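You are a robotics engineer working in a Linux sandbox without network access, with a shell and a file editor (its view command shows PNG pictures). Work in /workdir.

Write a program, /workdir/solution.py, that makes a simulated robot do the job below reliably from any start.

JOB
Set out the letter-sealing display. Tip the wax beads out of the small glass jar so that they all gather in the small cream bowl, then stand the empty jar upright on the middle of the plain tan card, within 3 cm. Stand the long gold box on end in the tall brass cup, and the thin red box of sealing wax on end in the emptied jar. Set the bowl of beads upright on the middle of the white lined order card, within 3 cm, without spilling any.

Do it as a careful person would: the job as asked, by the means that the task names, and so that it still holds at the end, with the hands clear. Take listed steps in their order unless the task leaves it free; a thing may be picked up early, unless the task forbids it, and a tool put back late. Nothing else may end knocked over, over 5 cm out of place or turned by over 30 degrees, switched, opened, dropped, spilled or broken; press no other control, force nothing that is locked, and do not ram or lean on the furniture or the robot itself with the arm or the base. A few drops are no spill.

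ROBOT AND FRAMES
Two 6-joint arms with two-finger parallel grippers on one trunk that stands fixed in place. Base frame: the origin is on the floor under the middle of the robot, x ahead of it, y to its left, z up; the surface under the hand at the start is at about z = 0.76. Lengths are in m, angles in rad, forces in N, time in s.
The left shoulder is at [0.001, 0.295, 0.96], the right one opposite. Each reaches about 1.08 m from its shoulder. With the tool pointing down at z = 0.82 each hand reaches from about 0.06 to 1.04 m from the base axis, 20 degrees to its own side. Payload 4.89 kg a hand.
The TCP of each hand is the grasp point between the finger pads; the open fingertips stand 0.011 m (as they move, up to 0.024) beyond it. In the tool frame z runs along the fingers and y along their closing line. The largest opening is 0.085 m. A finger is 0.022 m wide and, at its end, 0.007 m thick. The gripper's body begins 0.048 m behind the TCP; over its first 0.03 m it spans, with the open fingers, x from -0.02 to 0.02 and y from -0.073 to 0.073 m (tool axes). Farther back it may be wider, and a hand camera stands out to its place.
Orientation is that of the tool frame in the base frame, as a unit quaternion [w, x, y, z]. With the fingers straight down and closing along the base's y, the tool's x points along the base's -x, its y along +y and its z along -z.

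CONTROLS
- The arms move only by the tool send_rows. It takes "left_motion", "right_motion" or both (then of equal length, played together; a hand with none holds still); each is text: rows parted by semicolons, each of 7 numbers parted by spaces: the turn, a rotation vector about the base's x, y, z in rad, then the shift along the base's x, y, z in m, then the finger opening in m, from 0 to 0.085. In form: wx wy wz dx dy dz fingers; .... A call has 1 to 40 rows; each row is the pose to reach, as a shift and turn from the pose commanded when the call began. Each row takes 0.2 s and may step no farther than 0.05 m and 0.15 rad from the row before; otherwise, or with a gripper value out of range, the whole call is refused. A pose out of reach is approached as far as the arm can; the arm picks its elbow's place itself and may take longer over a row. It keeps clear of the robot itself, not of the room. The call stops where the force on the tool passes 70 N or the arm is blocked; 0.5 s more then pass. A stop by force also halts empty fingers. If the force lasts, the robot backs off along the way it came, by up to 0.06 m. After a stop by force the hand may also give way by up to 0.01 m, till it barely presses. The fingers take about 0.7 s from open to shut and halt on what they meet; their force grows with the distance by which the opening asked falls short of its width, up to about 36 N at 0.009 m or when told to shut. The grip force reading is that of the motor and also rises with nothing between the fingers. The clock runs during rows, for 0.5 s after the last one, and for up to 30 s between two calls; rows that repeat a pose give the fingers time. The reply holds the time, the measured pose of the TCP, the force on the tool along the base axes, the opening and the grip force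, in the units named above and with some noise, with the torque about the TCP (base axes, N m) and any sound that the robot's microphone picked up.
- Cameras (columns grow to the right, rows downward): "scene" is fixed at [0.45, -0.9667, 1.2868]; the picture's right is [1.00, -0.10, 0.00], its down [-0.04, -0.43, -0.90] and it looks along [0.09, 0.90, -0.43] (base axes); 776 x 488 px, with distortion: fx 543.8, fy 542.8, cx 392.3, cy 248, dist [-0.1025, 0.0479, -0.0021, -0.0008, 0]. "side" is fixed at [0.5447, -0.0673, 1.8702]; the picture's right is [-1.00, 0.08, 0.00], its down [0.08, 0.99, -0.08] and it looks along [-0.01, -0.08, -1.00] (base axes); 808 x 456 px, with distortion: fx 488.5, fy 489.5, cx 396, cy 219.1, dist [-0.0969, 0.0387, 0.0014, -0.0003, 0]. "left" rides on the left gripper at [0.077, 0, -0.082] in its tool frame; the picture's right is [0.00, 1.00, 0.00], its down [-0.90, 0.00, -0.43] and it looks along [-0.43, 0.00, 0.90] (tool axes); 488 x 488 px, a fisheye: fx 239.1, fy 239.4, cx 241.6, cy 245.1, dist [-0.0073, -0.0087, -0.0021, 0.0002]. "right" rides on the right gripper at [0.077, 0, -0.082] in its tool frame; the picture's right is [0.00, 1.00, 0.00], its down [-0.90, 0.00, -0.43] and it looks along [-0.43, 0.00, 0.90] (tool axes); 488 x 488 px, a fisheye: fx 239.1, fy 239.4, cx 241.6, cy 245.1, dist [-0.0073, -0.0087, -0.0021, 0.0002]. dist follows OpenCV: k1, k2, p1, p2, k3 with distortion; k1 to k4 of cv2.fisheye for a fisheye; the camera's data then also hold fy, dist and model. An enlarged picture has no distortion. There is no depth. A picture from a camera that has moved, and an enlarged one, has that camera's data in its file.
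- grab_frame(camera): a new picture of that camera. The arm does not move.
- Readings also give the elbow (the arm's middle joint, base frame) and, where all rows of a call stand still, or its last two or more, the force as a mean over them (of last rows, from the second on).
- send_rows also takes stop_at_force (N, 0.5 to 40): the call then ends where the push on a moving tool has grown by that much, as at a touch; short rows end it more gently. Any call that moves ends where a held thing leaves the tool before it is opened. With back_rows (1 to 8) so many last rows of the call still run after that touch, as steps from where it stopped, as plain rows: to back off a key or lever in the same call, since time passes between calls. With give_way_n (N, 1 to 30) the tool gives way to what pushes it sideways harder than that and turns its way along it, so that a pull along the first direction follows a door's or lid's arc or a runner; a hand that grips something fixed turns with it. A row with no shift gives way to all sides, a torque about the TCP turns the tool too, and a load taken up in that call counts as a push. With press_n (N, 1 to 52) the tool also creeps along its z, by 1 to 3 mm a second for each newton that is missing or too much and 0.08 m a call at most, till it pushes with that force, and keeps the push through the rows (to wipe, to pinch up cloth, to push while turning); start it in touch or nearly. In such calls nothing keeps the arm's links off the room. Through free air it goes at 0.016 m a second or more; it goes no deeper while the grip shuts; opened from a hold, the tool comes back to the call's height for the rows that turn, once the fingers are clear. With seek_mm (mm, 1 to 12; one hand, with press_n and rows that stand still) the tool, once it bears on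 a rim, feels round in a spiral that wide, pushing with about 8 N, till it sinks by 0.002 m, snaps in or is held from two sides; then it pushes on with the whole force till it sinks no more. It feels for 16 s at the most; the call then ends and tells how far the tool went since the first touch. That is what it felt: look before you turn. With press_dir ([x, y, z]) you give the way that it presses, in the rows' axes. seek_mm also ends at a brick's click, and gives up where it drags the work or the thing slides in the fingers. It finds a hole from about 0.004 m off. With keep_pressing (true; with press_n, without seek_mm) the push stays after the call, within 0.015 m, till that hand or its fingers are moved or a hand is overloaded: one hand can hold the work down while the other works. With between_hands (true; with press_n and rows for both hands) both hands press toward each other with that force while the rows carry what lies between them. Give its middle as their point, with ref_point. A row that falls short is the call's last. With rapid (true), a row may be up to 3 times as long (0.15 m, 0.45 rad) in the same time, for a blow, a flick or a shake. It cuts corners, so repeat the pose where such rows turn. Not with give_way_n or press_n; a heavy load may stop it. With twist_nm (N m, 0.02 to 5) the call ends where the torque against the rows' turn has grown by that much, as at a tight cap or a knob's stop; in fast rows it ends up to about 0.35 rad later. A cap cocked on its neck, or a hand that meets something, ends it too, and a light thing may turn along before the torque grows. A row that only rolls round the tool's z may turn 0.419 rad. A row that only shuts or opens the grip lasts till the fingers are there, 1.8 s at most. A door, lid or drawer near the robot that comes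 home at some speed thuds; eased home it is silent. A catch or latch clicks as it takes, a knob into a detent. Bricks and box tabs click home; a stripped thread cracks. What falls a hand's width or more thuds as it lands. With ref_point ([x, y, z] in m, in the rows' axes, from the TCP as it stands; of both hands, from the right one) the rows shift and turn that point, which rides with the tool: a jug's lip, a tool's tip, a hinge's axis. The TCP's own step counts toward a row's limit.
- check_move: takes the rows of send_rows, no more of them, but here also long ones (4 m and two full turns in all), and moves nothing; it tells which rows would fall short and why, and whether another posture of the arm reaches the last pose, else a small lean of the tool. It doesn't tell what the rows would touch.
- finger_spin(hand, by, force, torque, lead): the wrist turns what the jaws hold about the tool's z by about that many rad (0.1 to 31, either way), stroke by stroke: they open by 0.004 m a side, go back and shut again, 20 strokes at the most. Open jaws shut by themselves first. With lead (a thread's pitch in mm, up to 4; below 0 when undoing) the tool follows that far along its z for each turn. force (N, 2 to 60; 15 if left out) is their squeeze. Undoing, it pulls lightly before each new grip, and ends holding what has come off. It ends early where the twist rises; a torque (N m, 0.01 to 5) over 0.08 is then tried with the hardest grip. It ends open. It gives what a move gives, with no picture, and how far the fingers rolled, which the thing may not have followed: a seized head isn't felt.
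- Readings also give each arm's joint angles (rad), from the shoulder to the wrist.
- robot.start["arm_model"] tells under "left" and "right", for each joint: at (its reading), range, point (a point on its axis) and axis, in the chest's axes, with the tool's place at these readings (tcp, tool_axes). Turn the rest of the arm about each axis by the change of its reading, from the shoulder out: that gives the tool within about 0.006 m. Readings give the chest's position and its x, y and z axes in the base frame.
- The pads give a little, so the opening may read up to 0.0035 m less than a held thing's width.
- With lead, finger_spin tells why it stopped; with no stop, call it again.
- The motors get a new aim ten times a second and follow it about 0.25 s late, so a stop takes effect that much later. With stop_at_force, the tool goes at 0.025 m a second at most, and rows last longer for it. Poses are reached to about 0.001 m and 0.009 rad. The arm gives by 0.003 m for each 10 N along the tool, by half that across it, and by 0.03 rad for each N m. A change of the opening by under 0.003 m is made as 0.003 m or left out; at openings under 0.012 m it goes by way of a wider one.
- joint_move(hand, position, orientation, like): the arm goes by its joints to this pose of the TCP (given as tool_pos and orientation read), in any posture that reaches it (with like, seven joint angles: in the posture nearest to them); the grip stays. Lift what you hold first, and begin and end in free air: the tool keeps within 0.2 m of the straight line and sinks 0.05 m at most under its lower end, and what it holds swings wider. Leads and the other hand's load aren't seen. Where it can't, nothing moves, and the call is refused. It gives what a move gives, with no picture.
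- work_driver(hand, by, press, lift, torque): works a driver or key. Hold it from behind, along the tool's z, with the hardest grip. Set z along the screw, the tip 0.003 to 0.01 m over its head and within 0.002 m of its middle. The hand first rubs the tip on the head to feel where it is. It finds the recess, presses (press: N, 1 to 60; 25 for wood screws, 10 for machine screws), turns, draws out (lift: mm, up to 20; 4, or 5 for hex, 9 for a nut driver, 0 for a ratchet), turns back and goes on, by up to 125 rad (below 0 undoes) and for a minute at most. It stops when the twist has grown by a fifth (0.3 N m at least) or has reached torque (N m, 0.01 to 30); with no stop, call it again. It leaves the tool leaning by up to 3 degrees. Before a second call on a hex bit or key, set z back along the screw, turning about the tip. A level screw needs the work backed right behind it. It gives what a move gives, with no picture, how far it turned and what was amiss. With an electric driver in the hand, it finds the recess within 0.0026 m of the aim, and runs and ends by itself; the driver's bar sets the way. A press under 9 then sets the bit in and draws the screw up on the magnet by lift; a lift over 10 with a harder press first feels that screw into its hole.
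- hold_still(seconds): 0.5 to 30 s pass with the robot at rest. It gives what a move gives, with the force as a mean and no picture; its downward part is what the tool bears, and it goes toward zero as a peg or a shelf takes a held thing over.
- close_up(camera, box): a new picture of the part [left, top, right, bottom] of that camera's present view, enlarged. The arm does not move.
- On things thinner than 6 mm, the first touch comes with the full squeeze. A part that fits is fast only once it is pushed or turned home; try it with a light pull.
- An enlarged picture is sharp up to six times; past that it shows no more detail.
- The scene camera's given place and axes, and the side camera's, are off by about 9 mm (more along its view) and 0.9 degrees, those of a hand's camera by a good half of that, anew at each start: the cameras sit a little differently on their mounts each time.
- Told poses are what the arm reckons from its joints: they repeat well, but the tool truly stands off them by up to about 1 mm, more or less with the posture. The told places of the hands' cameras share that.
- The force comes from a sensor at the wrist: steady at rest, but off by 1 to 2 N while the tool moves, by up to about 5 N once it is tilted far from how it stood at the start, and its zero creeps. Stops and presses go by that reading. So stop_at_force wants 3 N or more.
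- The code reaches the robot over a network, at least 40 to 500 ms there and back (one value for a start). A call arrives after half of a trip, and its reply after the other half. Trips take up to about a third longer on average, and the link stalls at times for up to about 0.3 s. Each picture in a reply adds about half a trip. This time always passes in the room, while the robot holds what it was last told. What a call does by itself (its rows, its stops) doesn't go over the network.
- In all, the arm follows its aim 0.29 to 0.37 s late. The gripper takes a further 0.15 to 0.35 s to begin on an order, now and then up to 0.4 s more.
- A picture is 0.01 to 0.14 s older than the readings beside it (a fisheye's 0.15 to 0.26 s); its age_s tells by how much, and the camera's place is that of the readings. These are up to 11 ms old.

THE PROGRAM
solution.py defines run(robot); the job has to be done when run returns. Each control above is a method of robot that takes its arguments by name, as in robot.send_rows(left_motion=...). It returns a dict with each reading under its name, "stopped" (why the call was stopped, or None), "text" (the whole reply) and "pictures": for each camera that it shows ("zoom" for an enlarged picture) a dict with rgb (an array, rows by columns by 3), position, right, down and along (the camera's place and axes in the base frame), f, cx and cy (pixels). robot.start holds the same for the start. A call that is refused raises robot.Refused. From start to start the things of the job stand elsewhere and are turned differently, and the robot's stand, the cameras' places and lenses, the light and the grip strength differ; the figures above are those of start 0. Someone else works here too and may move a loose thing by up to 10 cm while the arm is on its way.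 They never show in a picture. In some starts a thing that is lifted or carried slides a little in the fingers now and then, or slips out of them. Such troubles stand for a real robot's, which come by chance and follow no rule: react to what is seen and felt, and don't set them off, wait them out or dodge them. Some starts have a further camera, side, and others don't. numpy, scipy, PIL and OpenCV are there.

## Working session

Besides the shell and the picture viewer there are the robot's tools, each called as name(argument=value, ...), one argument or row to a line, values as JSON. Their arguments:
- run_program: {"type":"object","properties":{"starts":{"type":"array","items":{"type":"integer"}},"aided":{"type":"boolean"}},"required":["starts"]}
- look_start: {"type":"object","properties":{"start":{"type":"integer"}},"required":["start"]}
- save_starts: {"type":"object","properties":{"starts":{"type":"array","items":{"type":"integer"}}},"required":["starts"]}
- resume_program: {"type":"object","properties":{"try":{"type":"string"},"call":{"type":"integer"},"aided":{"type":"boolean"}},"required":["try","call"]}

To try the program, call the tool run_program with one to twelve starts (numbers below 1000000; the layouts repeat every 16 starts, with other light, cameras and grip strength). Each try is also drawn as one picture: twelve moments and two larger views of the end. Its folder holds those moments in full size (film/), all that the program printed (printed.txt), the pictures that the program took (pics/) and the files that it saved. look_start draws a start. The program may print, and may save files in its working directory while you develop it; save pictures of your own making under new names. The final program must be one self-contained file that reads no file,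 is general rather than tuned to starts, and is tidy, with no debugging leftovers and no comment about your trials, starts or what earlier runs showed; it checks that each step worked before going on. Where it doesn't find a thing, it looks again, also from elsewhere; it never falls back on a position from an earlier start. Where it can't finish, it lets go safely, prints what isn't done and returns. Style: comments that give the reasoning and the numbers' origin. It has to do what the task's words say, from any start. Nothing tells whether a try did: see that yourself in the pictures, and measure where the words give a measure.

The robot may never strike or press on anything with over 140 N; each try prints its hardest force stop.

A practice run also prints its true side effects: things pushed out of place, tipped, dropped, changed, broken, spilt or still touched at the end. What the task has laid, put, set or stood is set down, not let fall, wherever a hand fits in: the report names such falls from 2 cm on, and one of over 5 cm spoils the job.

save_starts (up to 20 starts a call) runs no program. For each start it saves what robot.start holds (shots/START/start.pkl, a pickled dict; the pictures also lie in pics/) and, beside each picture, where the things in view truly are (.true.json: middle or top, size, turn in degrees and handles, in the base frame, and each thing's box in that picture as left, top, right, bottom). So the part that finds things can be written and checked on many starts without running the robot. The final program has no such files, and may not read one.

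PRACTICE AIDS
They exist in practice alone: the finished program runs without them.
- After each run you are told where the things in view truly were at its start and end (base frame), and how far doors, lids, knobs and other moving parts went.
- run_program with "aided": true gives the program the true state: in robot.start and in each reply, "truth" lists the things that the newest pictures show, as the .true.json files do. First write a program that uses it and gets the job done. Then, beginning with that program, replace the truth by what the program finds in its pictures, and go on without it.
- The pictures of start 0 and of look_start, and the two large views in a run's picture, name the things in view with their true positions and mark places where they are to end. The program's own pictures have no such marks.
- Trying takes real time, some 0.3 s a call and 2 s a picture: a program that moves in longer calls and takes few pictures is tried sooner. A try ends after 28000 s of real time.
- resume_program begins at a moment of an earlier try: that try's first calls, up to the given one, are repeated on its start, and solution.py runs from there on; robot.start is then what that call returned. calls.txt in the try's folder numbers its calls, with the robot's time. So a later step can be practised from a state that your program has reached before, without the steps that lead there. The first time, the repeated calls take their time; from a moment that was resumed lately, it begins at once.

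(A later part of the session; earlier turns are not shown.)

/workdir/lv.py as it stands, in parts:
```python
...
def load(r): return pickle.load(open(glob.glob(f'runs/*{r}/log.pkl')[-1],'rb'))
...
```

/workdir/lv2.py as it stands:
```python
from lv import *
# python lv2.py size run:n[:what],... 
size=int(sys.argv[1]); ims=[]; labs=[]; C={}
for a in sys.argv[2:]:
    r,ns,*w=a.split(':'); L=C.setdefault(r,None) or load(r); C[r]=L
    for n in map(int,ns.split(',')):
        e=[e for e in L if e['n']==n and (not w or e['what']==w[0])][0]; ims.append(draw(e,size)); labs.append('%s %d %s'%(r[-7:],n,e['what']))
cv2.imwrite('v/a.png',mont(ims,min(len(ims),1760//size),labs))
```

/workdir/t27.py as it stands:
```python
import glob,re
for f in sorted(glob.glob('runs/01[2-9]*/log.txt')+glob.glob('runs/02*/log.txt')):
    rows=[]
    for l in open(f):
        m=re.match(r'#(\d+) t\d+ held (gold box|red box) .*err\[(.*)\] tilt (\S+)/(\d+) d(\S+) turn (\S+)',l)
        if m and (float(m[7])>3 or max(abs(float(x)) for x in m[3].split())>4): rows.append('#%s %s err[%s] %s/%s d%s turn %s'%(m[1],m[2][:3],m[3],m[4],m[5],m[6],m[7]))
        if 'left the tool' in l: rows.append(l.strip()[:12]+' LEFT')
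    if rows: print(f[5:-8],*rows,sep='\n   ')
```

run_program(
  starts=[151,152,153,154,155,156,157,158,159,160,161,162],
  aided=true,
)

```text
start 151: the program ran to its end; ended at 416 s after 239 calls; force stops 0; side effects: none; picture: runs/028_start151/film.png
truly, at the start (base frame, m): wax bead jar middle [0.284, -0.266, 0.802], turned -153.0 degrees; small bowl middle [0.363, 0.016, 0.784], turned -97.0 degrees; kraft card middle [0.5, 0.08, 0.76], turned -93.0 degrees; gold sticker box middle [0.817, 0.133, 0.775], turned -92.0 degrees; brass cup top [0.974, -0.027, 0.764], turned -90.0 degrees; sealing wax box middle [0.812, 0.172, 0.783], turned -90.0 degrees; bead jar top [0.284, -0.266, 0.764], turned -153.0 degrees; order card middle [0.7, -0.155, 0.76], turned -88.0 degrees; sticker pack middle [0.582, 0.282, 0.825], turned -90.0 degrees; sticker pack middle [0.524, 0.3, 0.819], turned -90.0 degrees; sticker pack middle [0.538, 0.305, 0.821], turned -90.0 degrees; sticker pack middle [0.496, 0.295, 0.817], turned -90.0 degrees; sticker pack middle [0.566, 0.298, 0.817], turned -90.0 degrees; sticker pack middle [0.609, 0.284, 0.822], turned -90.0 degrees; sticker pack middle [0.552, 0.313, 0.817], turned -90.0 degrees; sticker pack middle [0.595, 0.295, 0.819], turned -90.0 degrees
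truly, at the end (base frame, m): wax bead jar middle [0.5, 0.081, 0.803], turned 146.0 degrees; small bowl middle [0.7, -0.155, 0.785], turned -132.0 degrees; kraft card middle [0.5, 0.08, 0.76], turned -93.0 degrees; gold sticker box middle [0.983, -0.029, 0.814], turned 86.0 degrees; brass cup top [0.974, -0.027, 0.764], turned -90.0 degrees; sealing wax box middle [0.502, 0.081, 0.819], turned 174.0 degrees; bead jar top [0.5, 0.081, 0.765], turned 146.0 degrees; order card middle [0.7, -0.155, 0.76], turned -88.0 degrees; wrapping cloth middle [0.339, -0.531, 0.76], its own corners [[0.183, -0.372, 0.761], [0.181, -0.675, 0.761], [0.485, -0.683, 0.761], [0.487, -0.381, 0.761]], 100% lying open; postal scale tare button middle [0.529, -0.605, 0.779], slid to -0.0 (shut 0.0, open 0.002); sticker pack middle [0.496, 0.295, 0.817], turned -90.0 degrees; sticker pack middle [0.524, 0.3, 0.819], turned -90.0 degrees; sticker pack middle [0.538, 0.305, 0.821], turned -90.0 degrees; sticker pack middle [0.552, 0.313, 0.817], turned -90.0 degrees
truly, parts that move: stamp frame slides from 0 (shut) to 14 (open) mm: -0 at the start, -0 to -0 on the way, -0 at the end; postal scale tare button slides from 0 (shut) to 2 (open) mm: -0 at the start, -0 to -0 on the way, -0 at the end

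start 152: the program ran to its end; ended at 495 s after 242 calls; force stops 0; side effects: none; picture: runs/028_start152/film.png
truly, at the start (base frame, m): wax bead jar middle [0.342, -0.199, 0.802], turned 172.0 degrees; small bowl middle [0.321, 0.051, 0.784], turned 69.0 degrees; kraft card middle [0.5, 0.08, 0.76], turned -93.0 degrees; gold sticker box middle [0.817, 0.133, 0.775], turned -92.0 degrees; brass cup top [0.974, -0.027, 0.764], turned -90.0 degrees; sealing wax box middle [0.812, 0.172, 0.783], turned -90.0 degrees; bead jar top [0.342, -0.199, 0.764], turned 172.0 degrees; order card middle [0.7, -0.155, 0.76], turned -88.0 degrees; sticker pack middle [0.582, 0.282, 0.825], turned -90.0 degrees; sticker pack middle [0.538, 0.305, 0.821], turned -90.0 degrees; sticker pack middle [0.524, 0.3, 0.819], turned -90.0 degrees; sticker pack middle [0.496, 0.295, 0.817], turned -90.0 degrees; sticker pack middle [0.609, 0.284, 0.822], turned -90.0 degrees; sticker pack middle [0.566, 0.298, 0.817], turned -90.0 degrees; sticker pack middle [0.595, 0.295, 0.819], turned -90.0 degrees; sticker pack middle [0.552, 0.313, 0.817], turned -90.0 degrees
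truly, at the end (base frame, m): wax bead jar middle [0.499, 0.08, 0.803], turned 64.0 degrees; small bowl middle [0.701, -0.153, 0.785], turned 21.0 degrees; kraft card middle [0.5, 0.08, 0.76], turned -93.0 degrees; gold sticker box middle [0.981, -0.026, 0.814], turned 89.0 degrees; brass cup top [0.974, -0.027, 0.764], turned -90.0 degrees; sealing wax box middle [0.499, 0.081, 0.819], turned 162.0 degrees; bead jar top [0.499, 0.08, 0.765], turned 64.0 degrees; order card middle [0.7, -0.155, 0.76], turned -88.0 degrees; wrapping cloth middle [0.339, -0.531, 0.76], its own corners [[0.183, -0.372, 0.761], [0.181, -0.675, 0.761], [0.485, -0.683, 0.761], [0.487, -0.381, 0.761]], 100% lying open; postal scale tare button middle [0.529, -0.605, 0.779], slid to -0.0 (shut 0.0, open 0.002); sticker pack middle [0.496, 0.295, 0.817], turned -90.0 degrees; sticker pack middle [0.524, 0.3, 0.819], turned -90.0 degrees; sticker pack middle [0.538, 0.305, 0.821], turned -90.0 degrees; sticker pack middle [0.552, 0.313, 0.817], turned -90.0 degrees
truly, parts that move: wrapping drawer slides from 0 (shut) to 300 (open) mm: 0 at the start, 0 to 0 on the way, 0 at the end; stamp frame slides from 0 (shut) to 14 (open) mm: -0 at the start, -0 to -0 on the way, -0 at the end; postal scale tare button slides from 0 (shut) to 2 (open) mm: -0 at the start, -0 to -0 on the way, -0 at the end

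start 153: the program ran to its end; ended at 436 s after 239 calls; force stops 0; side effects: none; picture: runs/028_start153/film.png
truly, at the start (base frame, m): wax bead jar middle [0.392, -0.202, 0.802], turned -23.0 degrees; small bowl middle [0.421, -0.02, 0.784], turned -84.0 degrees; kraft card middle [0.55, 0.08, 0.76], turned -93.0 degrees; gold sticker box middle [0.867, 0.133, 0.775], turned -92.0 degrees; brass cup top [1.024, -0.027, 0.764], turned -90.0 degrees; sealing wax box middle [0.862, 0.172, 0.783], turned -90.0 degrees; bead jar top [0.392, -0.202, 0.764], turned -23.0 degrees; order card middle [0.75, -0.155, 0.76], turned -88.0 degrees; sticker pack middle [0.546, 0.295, 0.817], turned -90.0 degrees; sticker pack middle [0.574, 0.3, 0.819], turned -90.0 degrees; sticker pack middle [0.588, 0.305, 0.821], turned -90.0 degrees; sticker pack middle [0.632, 0.282, 0.825], turned -90.0 degrees; sticker pack middle [0.602, 0.313, 0.817], turned -90.0 degrees; sticker pack middle [0.616, 0.298, 0.817], turned -90.0 degrees; sticker pack middle [0.645, 0.295, 0.819], turned -90.0 degrees; sticker pack middle [0.659, 0.284, 0.822], turned -90.0 degrees
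truly, at the end (base frame, m): wax bead jar middle [0.549, 0.08, 0.803], turned -11.0 degrees; small bowl middle [0.752, -0.153, 0.785], turned -120.0 degrees; kraft card middle [0.55, 0.08, 0.76], turned -93.0 degrees; gold sticker box middle [1.031, -0.027, 0.814], turned 102.0 degrees; brass cup top [1.024, -0.027, 0.764], turned -90.0 degrees; sealing wax box middle [0.55, 0.079, 0.819], turned -162.0 degrees; bead jar top [0.549, 0.08, 0.765], turned -11.0 degrees; order card middle [0.75, -0.155, 0.76], turned -88.0 degrees; wrapping cloth middle [0.389, -0.531, 0.76], its own corners [[0.233, -0.372, 0.761], [0.231, -0.675, 0.761], [0.535, -0.683, 0.761], [0.537, -0.381, 0.761]], 100% lying open; sticker pack middle [0.546, 0.295, 0.817], turned -90.0 degrees
truly, parts that move: stamp frame slides from 0 (shut) to 14 (open) mm: -0 at the start, -0 to -0 on the way, -0 at the end; postal scale tare button slides from 0 (shut) to 2 (open) mm: -0 at the start, -0 to -0 on the way, -0 at the end

start 154: the program ran to its end; ended at 463 s after 225 calls; force stops 0; side effects: none; picture: runs/028_start154/film.png
truly, at the start (base frame, m): wax bead jar middle [0.308, -0.352, 0.802], turned -57.0 degrees; small bowl middle [0.456, -0.149, 0.784], turned -84.0 degrees; kraft card middle [0.55, -0.02, 0.76], turned -93.0 degrees; gold sticker box middle [0.866, -0.015, 0.775], turned -2.0 degrees; brass cup top [1.024, -0.127, 0.764], turned -90.0 degrees; sealing wax box middle [0.862, 0.072, 0.783], turned -90.0 degrees; bead jar top [0.308, -0.352, 0.764], turned -57.0 degrees; order card middle [0.75, -0.255, 0.76], turned -88.0 degrees; sticker pack middle [0.546, 0.195, 0.817], turned -90.0 degrees; sticker pack middle [0.574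, 0.2, 0.819], turned -90.0 degrees; sticker pack middle [0.588, 0.205, 0.821], turned -90.0 degrees; sticker pack middle [0.632, 0.182, 0.825], turned -90.0 degrees; sticker pack middle [0.616, 0.198, 0.817], turned -90.0 degrees; sticker pack middle [0.602, 0.213, 0.817], turned -90.0 degrees; ink pad middle [0.59, -0.28, 0.768], turned -90.0 degrees; sticker pack middle [0.659, 0.184, 0.822], turned -90.0 degrees
truly, at the end (base frame, m): wax bead jar middle [0.549, -0.021, 0.803], turned -55.0 degrees; small bowl middle [0.75, -0.255, 0.785], turned -82.0 degrees; kraft card middle [0.55, -0.02, 0.76], turned -93.0 degrees; gold sticker box middle [1.03, -0.129, 0.814], turned 78.0 degrees; brass cup top [1.024, -0.127, 0.764], turned -90.0 degrees; sealing wax box middle [0.549, -0.021, 0.819], turned -150.0 degrees; bead jar top [0.549, -0.021, 0.765], turned -55.0 degrees; order card middle [0.75, -0.255, 0.76], turned -88.0 degrees; wrapping cloth middle [0.389, -0.631, 0.76], its own corners [[0.233, -0.472, 0.761], [0.231, -0.775, 0.761], [0.535, -0.783, 0.761], [0.537, -0.481, 0.761]], 100% lying open
truly, parts that move: stamp frame slides from 0 (shut) to 14 (open) mm: -0 at the start, -0 to -0 on the way, -0 at the end; postal scale tare button slides from 0 (shut) to 2 (open) mm: -0 at the start, -0 to -0 on the way, -0 at the end; top pink notebook cover turns from 0 (shut) to 180 (open) degrees: -0 at the start, -0 to -0 on the way, -0 at the end; bottom pink notebook cover turns from 0 (shut) to 180 (open) degrees: -0 at the start, -0 to -0 on the way, -0 at the end

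start 155: the program ran to its end; ended at 445 s after 232 calls; force stops 0; side effects: none; picture: runs/028_start155/film.png
truly, at the start (base frame, m): wax bead jar middle [0.387, -0.345, 0.802], turned 152.0 degrees; small bowl middle [0.344, -0.031, 0.784], turned 66.0 degrees; kraft card middle [0.5, 0.03, 0.76], turned -93.0 degrees; gold sticker box middle [0.81, -0.04, 0.775], turned 176.0 degrees; brass cup top [0.974, -0.077, 0.764], turned -90.0 degrees; sealing wax box middle [0.812, 0.122, 0.783], turned -90.0 degrees; bead jar top [0.387, -0.345, 0.764], turned 152.0 degrees; order card middle [0.7, -0.205, 0.76], turned -88.0 degrees; sticker pack middle [0.582, 0.232, 0.825], turned -90.0 degrees; sticker pack middle [0.609, 0.234, 0.822], turned -90.0 degrees; sticker pack middle [0.595, 0.245, 0.819], turned -90.0 degrees; sticker pack middle [0.538, 0.255, 0.821], turned -90.0 degrees; sticker pack middle [0.524, 0.25, 0.819], turned -90.0 degrees; sticker pack middle [0.566, 0.248, 0.817], turned -90.0 degrees; sticker pack middle [0.496, 0.245, 0.817], turned -90.0 degrees; sticker pack middle [0.552, 0.263, 0.817], turned -90.0 degrees
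truly, at the end (base frame, m): wax bead jar middle [0.5, 0.03, 0.803], turned 154.0 degrees; small bowl middle [0.7, -0.203, 0.785], turned 31.0 degrees; kraft card middle [0.5, 0.03, 0.76], turned -93.0 degrees; gold sticker box middle [0.984, -0.081, 0.814], turned 75.0 degrees; brass cup top [0.974, -0.077, 0.764], turned -90.0 degrees; sealing wax box middle [0.5, 0.028, 0.819], turned 162.0 degrees; bead jar top [0.5, 0.03, 0.765], turned 154.0 degrees; order card middle [0.7, -0.205, 0.76], turned -88.0 degrees; wrapping cloth middle [0.339, -0.581, 0.76], its own corners [[0.183, -0.422, 0.761], [0.181, -0.725, 0.761], [0.485, -0.733, 0.761], [0.487, -0.431, 0.761]], 100% lying open
truly, parts that move: stamp frame slides from 0 (shut) to 14 (open) mm: -0 at the start, -0 to -0 on the way, -0 at the end; postal scale tare button slides from 0 (shut) to 2 (open) mm: -0 at the start, -0 to -0 on the way, -0 at the end; top pink notebook cover turns from 0 (shut) to 180 (open) degrees: -0 at the start, -0 to -0 on the way, -0 at the end

start 156: the program ran to its end; ended at 449 s after 247 calls; force stops 0; side effects: none; picture: runs/028_start156/film.png
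truly, at the start (base frame, m): wax bead jar middle [0.277, -0.183, 0.802], turned 46.0 degrees; small bowl middle [0.291, -0.044, 0.784], turned 16.0 degrees; kraft card middle [0.5, 0.08, 0.76], turned -93.0 degrees; gold sticker box middle [0.817, 0.133, 0.775], turned -92.0 degrees; brass cup top [0.974, -0.027, 0.764], turned -90.0 degrees; sealing wax box middle [0.812, 0.172, 0.783], turned -90.0 degrees; bead jar top [0.277, -0.183, 0.764], turned 46.0 degrees; order card middle [0.7, -0.155, 0.76], turned -88.0 degrees; sticker pack middle [0.582, 0.282, 0.825], turned -90.0 degrees; sticker pack middle [0.609, 0.284, 0.822], turned -90.0 degrees; sticker pack middle [0.595, 0.295, 0.819], turned -90.0 degrees; sticker pack middle [0.538, 0.305, 0.821], turned -90.0 degrees; sticker pack middle [0.566, 0.298, 0.817], turned -90.0 degrees; sticker pack middle [0.524, 0.3, 0.819], turned -90.0 degrees; sticker pack middle [0.552, 0.313, 0.817], turned -90.0 degrees; sticker pack middle [0.496, 0.295, 0.817], turned -90.0 degrees
truly, at the end (base frame, m): wax bead jar middle [0.501, 0.079, 0.803], turned 29.0 degrees; small bowl middle [0.702, -0.155, 0.785], turned -32.0 degrees; kraft card middle [0.5, 0.08, 0.76], turned -93.0 degrees; gold sticker box middle [0.983, -0.03, 0.814], turned 85.0 degrees; brass cup top [0.974, -0.027, 0.764], turned -90.0 degrees; sealing wax box middle [0.501, 0.077, 0.819], turned 162.0 degrees; bead jar top [0.501, 0.079, 0.765], turned 29.0 degrees; order card middle [0.7, -0.155, 0.76], turned -88.0 degrees; wrapping cloth middle [0.339, -0.531, 0.76], its own corners [[0.183, -0.372, 0.761], [0.181, -0.675, 0.761], [0.485, -0.683, 0.761], [0.487, -0.381, 0.761]], 100% lying open; postal scale tare button middle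 [0.529, -0.605, 0.779], slid to -0.0 (shut 0.0, open 0.002); sticker pack middle [0.496, 0.295, 0.817], turned -90.0 degrees; sticker pack middle [0.524, 0.3, 0.819], turned -90.0 degrees; sticker pack middle [0.538, 0.305, 0.821], turned -90.0 degrees; sticker pack middle [0.552, 0.313, 0.817], turned -90.0 degrees
truly, parts that move: stamp frame slides from 0 (shut) to 14 (open) mm: -0 at the start, -0 to -0 on the way, -0 at the end; postal scale tare button slides from 0 (shut) to 2 (open) mm: -0 at the start, -0 to -0 on the way, -0 at the end

start 157: the program ran to its end; ended at 465 s after 241 calls; force stops 0; side effects: none; picture: runs/028_start157/film.png
truly, at the start (base frame, m): wax bead jar middle [0.266, -0.093, 0.802], turned 160.0 degrees; small bowl middle [0.38, -0.084, 0.784], turned -2.0 degrees; kraft card middle [0.5, 0.08, 0.76], turned -93.0 degrees; gold sticker box middle [0.817, 0.133, 0.775], turned -92.0 degrees; brass cup top [0.974, -0.027, 0.764], turned -90.0 degrees; sealing wax box middle [0.812, 0.172, 0.783], turned -90.0 degrees; bead jar top [0.266, -0.093, 0.764], turned 160.0 degrees; order card middle [0.7, -0.155, 0.76], turned -88.0 degrees; ink pad middle [0.54, -0.18, 0.768], turned -90.0 degrees; backing card middle [0.54, -0.31, 0.761], turned -92.0 degrees; sticker pack middle [0.582, 0.282, 0.825], turned -90.0 degrees; sticker pack middle [0.538, 0.305, 0.821], turned -90.0 degrees; sticker pack middle [0.524, 0.3, 0.819], turned -90.0 degrees; sticker pack middle [0.496, 0.295, 0.817], turned -90.0 degrees; sticker pack middle [0.566, 0.298, 0.817], turned -90.0 degrees; sticker pack middle [0.609, 0.284, 0.822], turned -90.0 degrees
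truly, at the end (base frame, m): wax bead jar middle [0.5, 0.08, 0.803], turned 159.0 degrees; small bowl middle [0.7, -0.154, 0.785], turned -26.0 degrees; kraft card middle [0.5, 0.08, 0.76], turned -93.0 degrees; gold sticker box middle [0.981, -0.026, 0.814], turned 89.0 degrees; brass cup top [0.974, -0.027, 0.764], turned -90.0 degrees; sealing wax box middle [0.5, 0.078, 0.819], turned -162.0 degrees; bead jar top [0.5, 0.08, 0.765], turned 159.0 degrees; order card middle [0.7, -0.155, 0.76], turned -88.0 degrees; wrapping cloth middle [0.339, -0.531, 0.76], its own corners [[0.183, -0.372, 0.761], [0.181, -0.675, 0.761], [0.485, -0.683, 0.761], [0.487, -0.381, 0.761]], 100% lying open; sticker pack middle [0.496, 0.295, 0.817], turned -90.0 degrees; sticker pack middle [0.524, 0.3, 0.819], turned -90.0 degrees; sticker pack middle [0.538, 0.305, 0.821], turned -90.0 degrees; sticker pack middle [0.552, 0.313, 0.817], turned -90.0 degrees
truly, parts that move: stamp frame slides from 0 (shut) to 14 (open) mm: -0 at the start, -0 to -0 on the way, -0 at the end; postal scale tare button slides from 0 (shut) to 2 (open) mm: -0 at the start, -0 to -0 on the way, -0 at the end

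start 158: the program ran to its end; ended at 473 s after 221 calls; force stops 0; side effects: none; picture: runs/028_start158/film.png
truly, at the start (base frame, m): wax bead jar middle [0.468, -0.075, 0.802], turned 6.0 degrees; small bowl middle [0.341, -0.002, 0.784], turned -25.0 degrees; kraft card middle [0.55, 0.13, 0.76], turned -93.0 degrees; gold sticker box middle [0.859, 0.02, 0.775], turned -179.0 degrees; sealing wax box middle [0.862, 0.222, 0.783], turned -90.0 degrees; bead jar top [0.468, -0.075, 0.764], turned 6.0 degrees; order card middle [0.75, -0.105, 0.76], turned -88.0 degrees; sticker pack middle [0.632, 0.332, 0.825], turned -90.0 degrees; sticker pack middle [0.588, 0.355, 0.821], turned -90.0 degrees; sticker pack middle [0.574, 0.35, 0.819], turned -90.0 degrees; sticker pack middle [0.659, 0.334, 0.822], turned -90.0 degrees; sticker pack middle [0.616, 0.348, 0.817], turned -90.0 degrees; sticker pack middle [0.645, 0.345, 0.819], turned -90.0 degrees; sticker pack middle [0.546, 0.345, 0.817], turned -90.0 degrees; sticker pack middle [0.602, 0.363, 0.817], turned -90.0 degrees; clear tray middle [0.602, 0.348, 0.785], turned -90.0 degrees
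truly, at the end (base frame, m): wax bead jar middle [0.551, 0.129, 0.803], turned -66.0 degrees; small bowl middle [0.75, -0.105, 0.785], turned -60.0 degrees; kraft card middle [0.55, 0.13, 0.76], turned -93.0 degrees; gold sticker box middle [0.957, -0.033, 0.814], turned 90.0 degrees; sealing wax box middle [0.553, 0.126, 0.819], turned -162.0 degrees; bead jar top [0.551, 0.129, 0.765], turned -66.0 degrees; order card middle [0.75, -0.105, 0.76], turned -88.0 degrees; wrapping cloth middle [0.389, -0.481, 0.76], its own corners [[0.233, -0.322, 0.761], [0.231, -0.625, 0.761], [0.535, -0.633, 0.761], [0.537, -0.331, 0.761]], 100% lying open; sticker pack middle [0.546, 0.345, 0.817], turned -90.0 degrees; sticker pack middle [0.574, 0.35, 0.819], turned -90.0 degrees; postal scale tare button middle [0.579, -0.555, 0.779], slid to -0.0 (shut 0.0, open 0.002); sticker pack middle [0.588, 0.355, 0.821], turned -90.0 degrees; sticker pack middle [0.602, 0.363, 0.817], turned -90.0 degrees
truly, parts that move: postal scale tare button slides from 0 (shut) to 2 (open) mm: -0 at the start, -0 to -0 on the way, -0 at the end; stamp frame slides from 0 (shut) to 14 (open) mm: -0 at the start, -0 to -0 on the way, -0 at the end

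start 159: the program ran to its end; ended at 451 s after 228 calls; force stops 0; side effects: none; picture: runs/028_start159/film.png
truly, at the start (base frame, m): wax bead jar middle [0.402, -0.22, 0.802], turned 37.0 degrees; small bowl middle [0.294, 0.041, 0.784], turned -77.0 degrees; kraft card middle [0.5, 0.13, 0.76], turned -93.0 degrees; gold sticker box middle [0.817, 0.183, 0.775], turned -92.0 degrees; brass cup top [0.974, 0.023, 0.764], turned -90.0 degrees; sealing wax box middle [0.804, 0.065, 0.783], turned -4.0 degrees; bead jar top [0.402, -0.22, 0.764], turned 37.0 degrees; order card middle [0.7, -0.105, 0.76], turned -88.0 degrees; ink pad middle [0.54, -0.13, 0.768], turned -90.0 degrees; backing card middle [0.54, -0.26, 0.761], turned -92.0 degrees; sticker pack middle [0.582, 0.332, 0.825], turned -90.0 degrees; small print middle [0.694, -0.27, 0.761], its own corners [[0.625, -0.228, 0.76], [0.628, -0.317, 0.76], [0.763, -0.313, 0.76], [0.76, -0.223, 0.76]], 100% lying open; sticker pack middle [0.609, 0.334, 0.822], turned -90.0 degrees; sticker pack middle [0.524, 0.35, 0.819], turned -90.0 degrees; sticker pack middle [0.538, 0.355, 0.821], turned -90.0 degrees; sticker pack middle [0.496, 0.345, 0.817], turned -90.0 degrees
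truly, at the end (base frame, m): wax bead jar middle [0.5, 0.129, 0.803], turned -179.0 degrees; small bowl middle [0.7, -0.105, 0.785], turned -125.0 degrees; kraft card middle [0.5, 0.13, 0.76], turned -93.0 degrees; gold sticker box middle [0.98, 0.021, 0.814], turned 89.0 degrees; brass cup top [0.974, 0.023, 0.764], turned -90.0 degrees; sealing wax box middle [0.499, 0.129, 0.819], turned -6.0 degrees; bead jar top [0.5, 0.129, 0.765], turned -179.0 degrees; order card middle [0.7, -0.105, 0.76], turned -88.0 degrees; wrapping cloth middle [0.339, -0.481, 0.76], its own corners [[0.183, -0.322, 0.761], [0.181, -0.625, 0.761], [0.485, -0.633, 0.761], [0.487, -0.331, 0.761]], 100% lying open; sticker pack middle [0.496, 0.345, 0.817], turned -90.0 degrees; sticker pack middle [0.524, 0.35, 0.819], turned -90.0 degrees; postal scale tare button middle [0.529, -0.555, 0.779], slid to -0.0 (shut 0.0, open 0.002); sticker pack middle [0.538, 0.355, 0.821], turned -90.0 degrees; sticker pack middle [0.552, 0.363, 0.817], turned -90.0 degrees; sticker pack middle [0.566, 0.348, 0.817], turned -90.0 degrees; sticker pack middle [0.582, 0.332, 0.825], turned -90.0 degrees
truly, parts that move: stamp frame slides from 0 (shut) to 14 (open) mm: -0 at the start, -0 to -0 on the way, -0 at the end; postal scale tare button slides from 0 (shut) to 2 (open) mm: -0 at the start, -0 to -0 on the way, -0 at the end

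start 160: the program ran to its end; ended at 517 s after 239 calls; force stops 0; side effects: none; picture: runs/028_start160/film.png
truly, at the start (base frame, m): wax bead jar middle [0.408, -0.303, 0.802], turned 60.0 degrees; small bowl middle [0.336, -0.167, 0.784], turned 77.0 degrees; kraft card middle [0.55, 0.03, 0.76], turned -93.0 degrees; gold sticker box middle [0.867, 0.083, 0.775], turned -92.0 degrees; brass cup top [1.024, -0.077, 0.764], turned -90.0 degrees; sealing wax box middle [0.887, -0.027, 0.783], turned 7.0 degrees; bead jar top [0.408, -0.303, 0.764], turned 60.0 degrees; order card middle [0.75, -0.205, 0.76], turned -88.0 degrees; backing card middle [0.59, -0.36, 0.761], turned -92.0 degrees; ink pad middle [0.59, -0.23, 0.768], turned -90.0 degrees; sticker pack middle [0.546, 0.245, 0.817], turned -90.0 degrees; sticker pack middle [0.574, 0.25, 0.819], turned -90.0 degrees; sticker pack middle [0.588, 0.255, 0.821], turned -90.0 degrees; sticker pack middle [0.632, 0.232, 0.825], turned -90.0 degrees; sticker pack middle [0.616, 0.248, 0.817], turned -90.0 degrees; sticker pack middle [0.602, 0.263, 0.817], turned -90.0 degrees
truly, at the end (base frame, m): wax bead jar middle [0.551, 0.029, 0.803], turned 71.0 degrees; small bowl middle [0.75, -0.205, 0.785], turned 18.0 degrees; kraft card middle [0.55, 0.03, 0.76], turned -93.0 degrees; gold sticker box middle [1.032, -0.077, 0.814], turned 89.0 degrees; brass cup top [1.024, -0.077, 0.764], turned -90.0 degrees; sealing wax box middle [0.551, 0.029, 0.819], turned 29.0 degrees; bead jar top [0.551, 0.029, 0.765], turned 71.0 degrees; order card middle [0.75, -0.205, 0.76], turned -88.0 degrees; wrapping cloth middle [0.389, -0.581, 0.76], its own corners [[0.233, -0.422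, 0.761], [0.231, -0.725, 0.761], [0.535, -0.733, 0.761], [0.537, -0.431, 0.761]], 100% lying open
truly, parts that move: wrapping drawer slides from 0 (shut) to 300 (open) mm: 0 at the start, 0 to 0 on the way, 0 at the end; stamp frame slides from 0 (shut) to 14 (open) mm: -0 at the start, -0 to -0 on the way, -0 at the end; postal scale tare button slides from 0 (shut) to 2 (open) mm: -0 at the start, -0 to -0 on the way, -0 at the end; top pink notebook cover turns from 0 (shut) to 180 (open) degrees: -0 at the start, -0 to -0 on the way, -0 at the end; tape drawer slides from 0 (shut) to 300 (open) mm: 0 at the start, 0 to 0 on the way, 0 at the end

start 161: the program ran to its end; ended at 438 s after 244 calls; force stops 0; side effects: none; picture: runs/028_start161/film.png
truly, at the start (base frame, m): wax bead jar middle [0.372, -0.21, 0.802], turned 49.0 degrees; small bowl middle [0.371, 0.079, 0.784], turned 124.0 degrees; kraft card middle [0.5, 0.08, 0.76], turned -93.0 degrees; gold sticker box middle [0.817, 0.133, 0.775], turned -92.0 degrees; brass cup top [0.974, -0.027, 0.764], turned -90.0 degrees; sealing wax box middle [0.812, 0.172, 0.783], turned -90.0 degrees; bead jar top [0.372, -0.21, 0.764], turned 49.0 degrees; order card middle [0.7, -0.155, 0.76], turned -88.0 degrees; sticker pack middle [0.582, 0.282, 0.825], turned -90.0 degrees; sticker pack middle [0.538, 0.305, 0.821], turned -90.0 degrees; sticker pack middle [0.524, 0.3, 0.819], turned -90.0 degrees; sticker pack middle [0.496, 0.295, 0.817], turned -90.0 degrees; sticker pack middle [0.566, 0.298, 0.817], turned -90.0 degrees; sticker pack middle [0.609, 0.284, 0.822], turned -90.0 degrees; sticker pack middle [0.552, 0.313, 0.817], turned -90.0 degrees; sticker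 pack middle [0.595, 0.295, 0.819], turned -90.0 degrees
truly, at the end (base frame, m): wax bead jar middle [0.5, 0.081, 0.803], turned 34.0 degrees; small bowl middle [0.702, -0.153, 0.785], turned 89.0 degrees; kraft card middle [0.5, 0.08, 0.76], turned -93.0 degrees; gold sticker box middle [0.98, -0.025, 0.814], turned 103.0 degrees; brass cup top [0.974, -0.027, 0.764], turned -90.0 degrees; sealing wax box middle [0.5, 0.082, 0.819], turned 162.0 degrees; bead jar top [0.5, 0.081, 0.765], turned 34.0 degrees; order card middle [0.7, -0.155, 0.76], turned -88.0 degrees; wrapping cloth middle [0.339, -0.531, 0.76], its own corners [[0.183, -0.372, 0.761], [0.181, -0.675, 0.761], [0.485, -0.683, 0.761], [0.487, -0.381, 0.761]], 100% lying open; postal scale tare button middle [0.529, -0.605, 0.779], slid to -0.0 (shut 0.0, open 0.002); sticker pack middle [0.496, 0.295, 0.817], turned -90.0 degrees; sticker pack middle [0.524, 0.3, 0.819], turned -90.0 degrees; sticker pack middle [0.538, 0.305, 0.821], turned -90.0 degrees; sticker pack middle [0.552, 0.313, 0.817], turned -90.0 degrees
truly, parts that move: stamp frame slides from 0 (shut) to 14 (open) mm: -0 at the start, -0 to -0 on the way, -0 at the end; postal scale tare button slides from 0 (shut) to 2 (open) mm: -0 at the start, -0 to -0 on the way, -0 at the end

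start 162: the program ran to its end; ended at 461 s after 241 calls; force stops 0; side effects: none; picture: runs/028_start162/film.png
truly, at the start (base frame, m): wax bead jar middle [0.375, -0.347, 0.802], turned -123.0 degrees; small bowl middle [0.337, -0.056, 0.784], turned -24.0 degrees; kraft card middle [0.5, 0.03, 0.76], turned -93.0 degrees; gold sticker box middle [0.817, 0.083, 0.775], turned -92.0 degrees; brass cup top [0.974, -0.077, 0.764], turned -90.0 degrees; sealing wax box middle [0.812, 0.122, 0.783], turned -90.0 degrees; bead jar top [0.375, -0.347, 0.764], turned -123.0 degrees; order card middle [0.7, -0.205, 0.76], turned -88.0 degrees; sticker pack middle [0.496, 0.245, 0.817], turned -90.0 degrees; sticker pack middle [0.582, 0.232, 0.825], turned -90.0 degrees; sticker pack middle [0.524, 0.25, 0.819], turned -90.0 degrees; sticker pack middle [0.538, 0.255, 0.821], turned -90.0 degrees; sticker pack middle [0.566, 0.248, 0.817], turned -90.0 degrees; sticker pack middle [0.609, 0.234, 0.822], turned -90.0 degrees; paste pot lid middle [0.77, -0.5, 0.787], turned -90.0 degrees; sticker pack middle [0.552, 0.263, 0.817], turned -90.0 degrees
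truly, at the end (base frame, m): wax bead jar middle [0.501, 0.029, 0.803], turned -124.0 degrees; small bowl middle [0.701, -0.204, 0.785], turned -71.0 degrees; kraft card middle [0.5, 0.03, 0.76], turned -93.0 degrees; gold sticker box middle [0.982, -0.077, 0.814], turned 89.0 degrees; brass cup top [0.974, -0.077, 0.764], turned -90.0 degrees; sealing wax box middle [0.502, 0.029, 0.819], turned 162.0 degrees; bead jar top [0.501, 0.029, 0.765], turned -124.0 degrees; order card middle [0.7, -0.205, 0.76], turned -88.0 degrees; wrapping cloth middle [0.339, -0.581, 0.76], its own corners [[0.183, -0.422, 0.761], [0.181, -0.725, 0.761], [0.485, -0.733, 0.761], [0.487, -0.431, 0.761]], 100% lying open; postal scale tare button middle [0.529, -0.655, 0.779], slid to -0.0 (shut 0.0, open 0.002)
truly, parts that move: postal scale tare button slides from 0 (shut) to 2 (open) mm: -0 at the start, -0 to -0 on the way, -0 at the end; stamp frame slides from 0 (shut) to 14 (open) mm: -0 at the start, -0 to -0 on the way, -0 at the end; top pink notebook cover turns from 0 (shut) to 180 (open) degrees: -0 at the start, -0 to -0 on the way, -0 at the end
```

```bash
cd /workdir && cat lv.py | head -40; cat > t40.py <<'EOF'
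import sys,pickle,cv2,numpy as np,glob
ims=[]
for f in sorted(glob.glob('runs/%s_start*/log.pkl'%sys.argv[1])):
    L=pickle.load(open(f,'rb'))
    n=[int(l.split()[0][1:]) for l in open(f[:-3]+'txt') if ' grasp bowl' in l][0]
    e=[e for e in L if e['n']>n and e['what']=='spot' and e['name']=='bowl'][0]
    im=e['view']['rgb'][...,::-1].astype(np.float32); im=(255*(im/255)**0.7).astype(np.uint8)
    im=cv2.resize(im,(440,440),interpolation=cv2.INTER_AREA)[:380]
    cv2.putText(im,f.split('/')[1][-3:],(5,20),0,0.6,(0,255,255),1); ims.append(im)
while len(ims)%4: ims.append(0*ims[0])
cv2.imwrite('v/a.png',np.vstack([np.hstack(ims[i:i+4]) for i in range(0,len(ims),4)]))
EOF
python t40.py 028
```

```text
from ds import *
def draw(e,size=400,mask=True):
    v=view_of(e); im=v.rgb[...,::-1].copy()
    if mask: im*=(.65+.35*v.free[...,None])
    k=size/488; im=cv2.resize(im.astype(np.uint8),(size,size),interpolation=cv2.INTER_CUBIC)
    for key,col in(('prior',(255,0,255)),('thing',(0,255,0))):
        t=unser(e[key])
        if t is not None:
            for u in v.pixel(t.world(t.kind.outline)): 
                u=((u+.5)*k-.5); 
                if 0<=u[0]<size-1 and 0<=u[1]<size-1: im[int(u[1]+.5),int(u[0]+.5)]=col
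    return im
def load(r): return pickle.load(open(glob.glob(f'runs/*{r}/log.pkl')[-1],'rb'))
if __name__=='__main__':
    L=load(sys.argv[1]); sel=eval(sys.argv[2]) if len(sys.argv)>2 else None; size=int(sys.argv[3]) if len(sys.argv)>3 else 350
    seen=set(); E=[]
    for e in L:
        if (sel is None or e['n'] in sel) and (e['n'] not in seen or sel is not None and len(sel)<7): E.append(e); seen.add(e['n'])
    cv2.imwrite('v/a.png',mont([draw(e,size) for e in E],1760//size,['%d %s'%(e['n'],e['what']) for e in E]))
```

View /workdir/v/a.png

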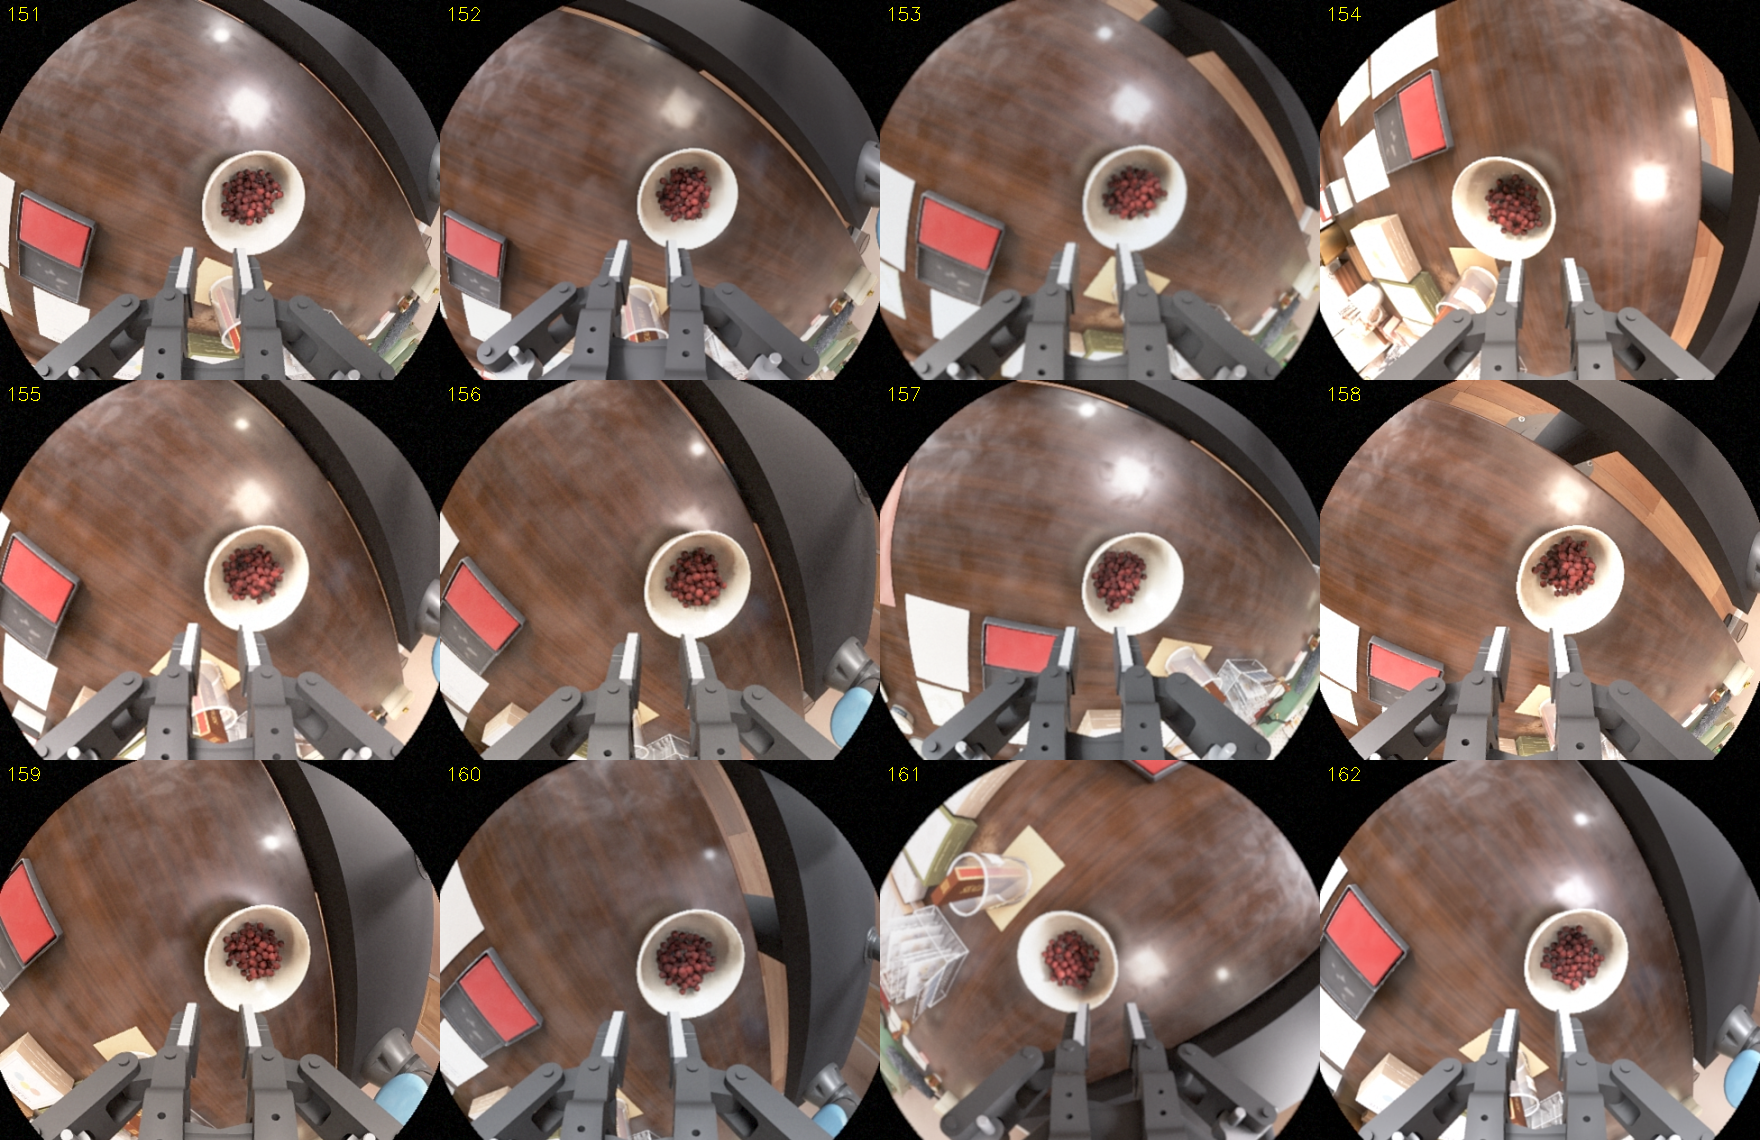

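```bash
cd /workdir && grep -H -E "TROUBLE|JAM" runs/01[3-9]*/log.txt runs/02[0-8]*/log.txt | sed -e 's/runs.//' -e 's/.log.txt//' -e 's/stopped in row [0-9]* (.* hand): //' | cut -c1-130 | awk -F: '{c[$1]++; if(c[$1]<=4) print}'; python t27.py 2>&1 | tail -30
```

```text
013_start0:#167 t296 TROUBLE the gold box didn't get to the cup
013_start6:#213 t368 TROUBLE the right arm stopped: the held thing left the tool; the commanded pose is now the measured one
014_start14:#111 t235 TROUBLE the left arm stopped: the force on the tool changed by as much as was asked; the commanded pose now 
014_start14:#267 t527 TROUBLE the order card isn't to be seen
014_start14:#314 t639 TROUBLE the order card isn't to be seen
014_start14:#361 t753 TROUBLE the order card isn't to be seen
014_start15:#204 t384 TROUBLE the right arm stopped: the held thing left the tool; the commanded pose is now the measured one
017_start100:#218 t440 TROUBLE the cup isn't to be seen
017_start100:#265 t529 TROUBLE the cup isn't to be seen
017_start100:#312 t617 TROUBLE the cup isn't to be seen
017_start100:#359 t705 TROUBLE the cup isn't to be seen
020_start100:#155 t324 TROUBLE the gold box didn't go down far enough
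020_start100:#166 t341 TROUBLE the gold box didn't go down far enough
020_start100:#233 t504 TROUBLE the gold box isn't to be seen
020_start100:#280 t631 TROUBLE the gold box isn't to be seen
020_start117:#199 t428 TROUBLE the red box didn't go down far enough
020_start117:#210 t442 TROUBLE the red box didn't go down far enough
020_start117:#260 t534 TROUBLE the left arm has no free way
020_start117:#267 t542 TROUBLE there is no room at the jar
020_start123:#116 t238 TROUBLE the gold box isn't where it was
021_start100:#6 t324 TROUBLE there is no room at the cup
022_start100:#6 t325 TROUBLE there is no room at the cup
022_start100:#13 t332 TROUBLE there is no room at the cup
024_start100:#6 t323 TROUBLE the gold box has slid in the fingers
025_start139:#133 t268 TROUBLE the cup isn't under the gold box
025_start139:#140 t273 TROUBLE the cup isn't under the gold box
025_start139:#191 t358 TROUBLE the cup isn't under the gold box
025_start139:#198 t364 TROUBLE the cup isn't under the gold box
026_start142:#110 t244 TROUBLE the left arm stopped: the force on the tool changed by as much as was asked; the commanded pose now
026_start142:#119 t261 TROUBLE the left arm stopped: the force on the tool changed by as much as was asked; the commanded pose now
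026_start142:#133 t287 TROUBLE the left arm stopped: the held thing left the tool; the commanded pose is now the measured one
025_start135
   #144 gol err[1.8 0.3 -2.4] 69/67 d4.9 turn 3.8
025_start136
   #140 gol err[-0.8 0.1 0.7] 39/39 d3.9 turn 3.6
025_start138
   #137 gol err[0.8 2.2 1.3] 90/86 d1.6 turn 3.5
026_start139
   #129 gol err[5.1 -4.8 -9.0] 67/68 d11.4 turn 0.7
026_start142
   #133 t287 ST LEFT
   #133 t287 TR LEFT
026_start146
   #150 gol err[-0.2 0.8 1.1] 89/89 d4.7 turn 3.2
026_start148
   #146 gol err[4.2 2.1 -2.2] 70/69 d4.1 turn 1.6
026_start149
   #139 gol err[0.3 0.1 0.2] 22/23 d17.4 turn 22.7
028_start153
   #147 gol err[-0.2 0.2 0.7] 90/90 d4.6 turn 3.8
028_start154
   #134 gol err[0.6 0.7 5.3] 93/90 d5.8 turn 0.5
028_start155
   #129 gol err[10.1 -8.1 -17.1] 66/66 d20.4 turn 0.5
   #172 red err[0.5 0.4 0.2] 74/75 d5.1 turn 6.2
028_start160
   #128 gol err[2.4 2.9 -1.9] 70/68 d4.9 turn 3.6
   #162 red err[0.6 1.1 0.4] 29/29 d2.9 turn 3.6
028_start161
   #146 gol err[2.4 0.8 -2.9] 66/64 d4.4 turn 3.5
   #150 gol err[-2.7 -0.4 -0.1] 89/89 d5.3 turn 3.6
```

```bash
cd /workdir && grep -E "^#1(2[0-9]|3[0-9]) " runs/028_start155/log.txt | cut -c1-150; python lv2.py 440 028_start155:129:zoom 028_start155:129:held 026_start139:129:zoom 026_start148:146:zoom; cat t30.py
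```

```text
#121 t252 zoom  s1.44 panel 37.34
#121 t252 held gold box [ 0.8087 -0.0261  0.8925] err[-1.3 -0.1 0.5] tilt 0/1 d0.5 turn 0.0
#121 t252 spot cup [ 0.975  -0.0778  0.764 ] err[1.0 -0.8 0.0] tilt None s1.00
#121 t252 aim cup 1.6243 156.0000
#125 t257 zoom  s1.75 panel 37.34
#125 t257 held gold box [ 0.8508 -0.0503  0.9719] err[-0.2 -0.3 -1.1] tilt 35/35 d0.9 turn 0.6
#125 t257 spot cup [ 0.9404 -0.2216  0.764 ] err[-33.6 -144.6 0.0] tilt None s0.06
#129 t262 zoom  s0.82 panel 37.34
#129 t262 held gold box [ 0.9181 -0.0751  0.9639] err[10.1 -8.1 -17.1] tilt 66/66 d20.4 turn 0.5
#129 t262 spot cup [ 0.975  -0.0775  0.764 ] err[1.0 -0.5 -46.0] tilt 0 s1.00
#129 t262 aim cup 0.5762 156.0000
#133 t268 zoom  s1.49 panel 37.34
#133 t268 held gold box [ 0.9652 -0.0747  0.9414] err[1.2 0.3 1.4] tilt 90/89 d21.7 turn 1.2
#133 t268 spot cup [ 0.9757 -0.0777  0.764 ] err[1.7 -0.7 -46.0] tilt 0 s1.00
#133 t268 aim cup 1.7833 156.0000
#137 t271 zoom  s1.51 panel 37.34
#137 t271 held gold box [ 0.9811 -0.0815  0.928 ] err[1.1 0.5 1.0] tilt 91/89 d0.4 turn 0.9
#137 t271 spot cup [ 0.9757 -0.0777  0.764 ] err[1.7 -0.7 -46.0] tilt 0 s1.00
#137 t271 hang 0.0143 0
from lv import *
import re
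if not os.path.exists('/tmp/zooms.pkl'):
    Z=[]
    for f in sorted(glob.glob('runs/01[3-9]*/log.pkl')+glob.glob('runs/02*/log.pkl')):
        for e in pickle.load(open(f,'rb')):
            if e['what']=='zoom' and e.get('panel'): e['run']=f[5:-8]; Z.append(e)
    pickle.dump(Z,open('/tmp/zooms.pkl','wb'))
Z=pickle.load(open('/tmp/zooms.pkl','rb'))
src=open('dev/p3_find.py').read(); src=src[src.index('def stripe'):src.index('def from_stripe')]
def test(subs,show=4):
    s=src
    for a,b in subs: assert a in s,a; s=s.replace(a,b)
    exec(s,globals()); errs=[]; bad=[]
    for e in Z:
        if e['run']=='020_start100' and e['n']>135: continue
        v=view_of(e); box=unser(e['prior']); T=e['truth'].get(TRUE[box.kind.name])
        f=stripe(box,v,e['panel'])
        if f is None: bad.append('%s#%d NONE'%(e['run'],e['n'])); continue
        t=from_stripe(box,v,*f,e['panel']); d=1000*norm(middle(t)-T['centre']); a=np.degrees(np.arccos(t.axes[2,2].clip(-1,1)))-T['tilt']
        errs.append((d,abs(a)))
        if d>5.5 or abs(a)>show+1 or e['run'][:3]>'020': bad.append('%s#%d %s d%.1f a%.1f s%.2f'%(e['run'],e['n'],box.kind.name[:3],d,a,stripe.last[2]))
    errs=np.array(errs); print(len(errs),'mean',errs.mean(0),'med',np.median(errs,0),'p95',np.percentile(errs,95,0)); print('  '+'; '.join(bad),flush=True)
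if __name__=='__main__':
    old='(1 + (crossed / 2.5) ** 2)'
    test([])
    for k in (.4,.6): test([(old,'(1 + (crossed / np.maximum(2.5, %s * sides)) ** 2)'%k)])
```

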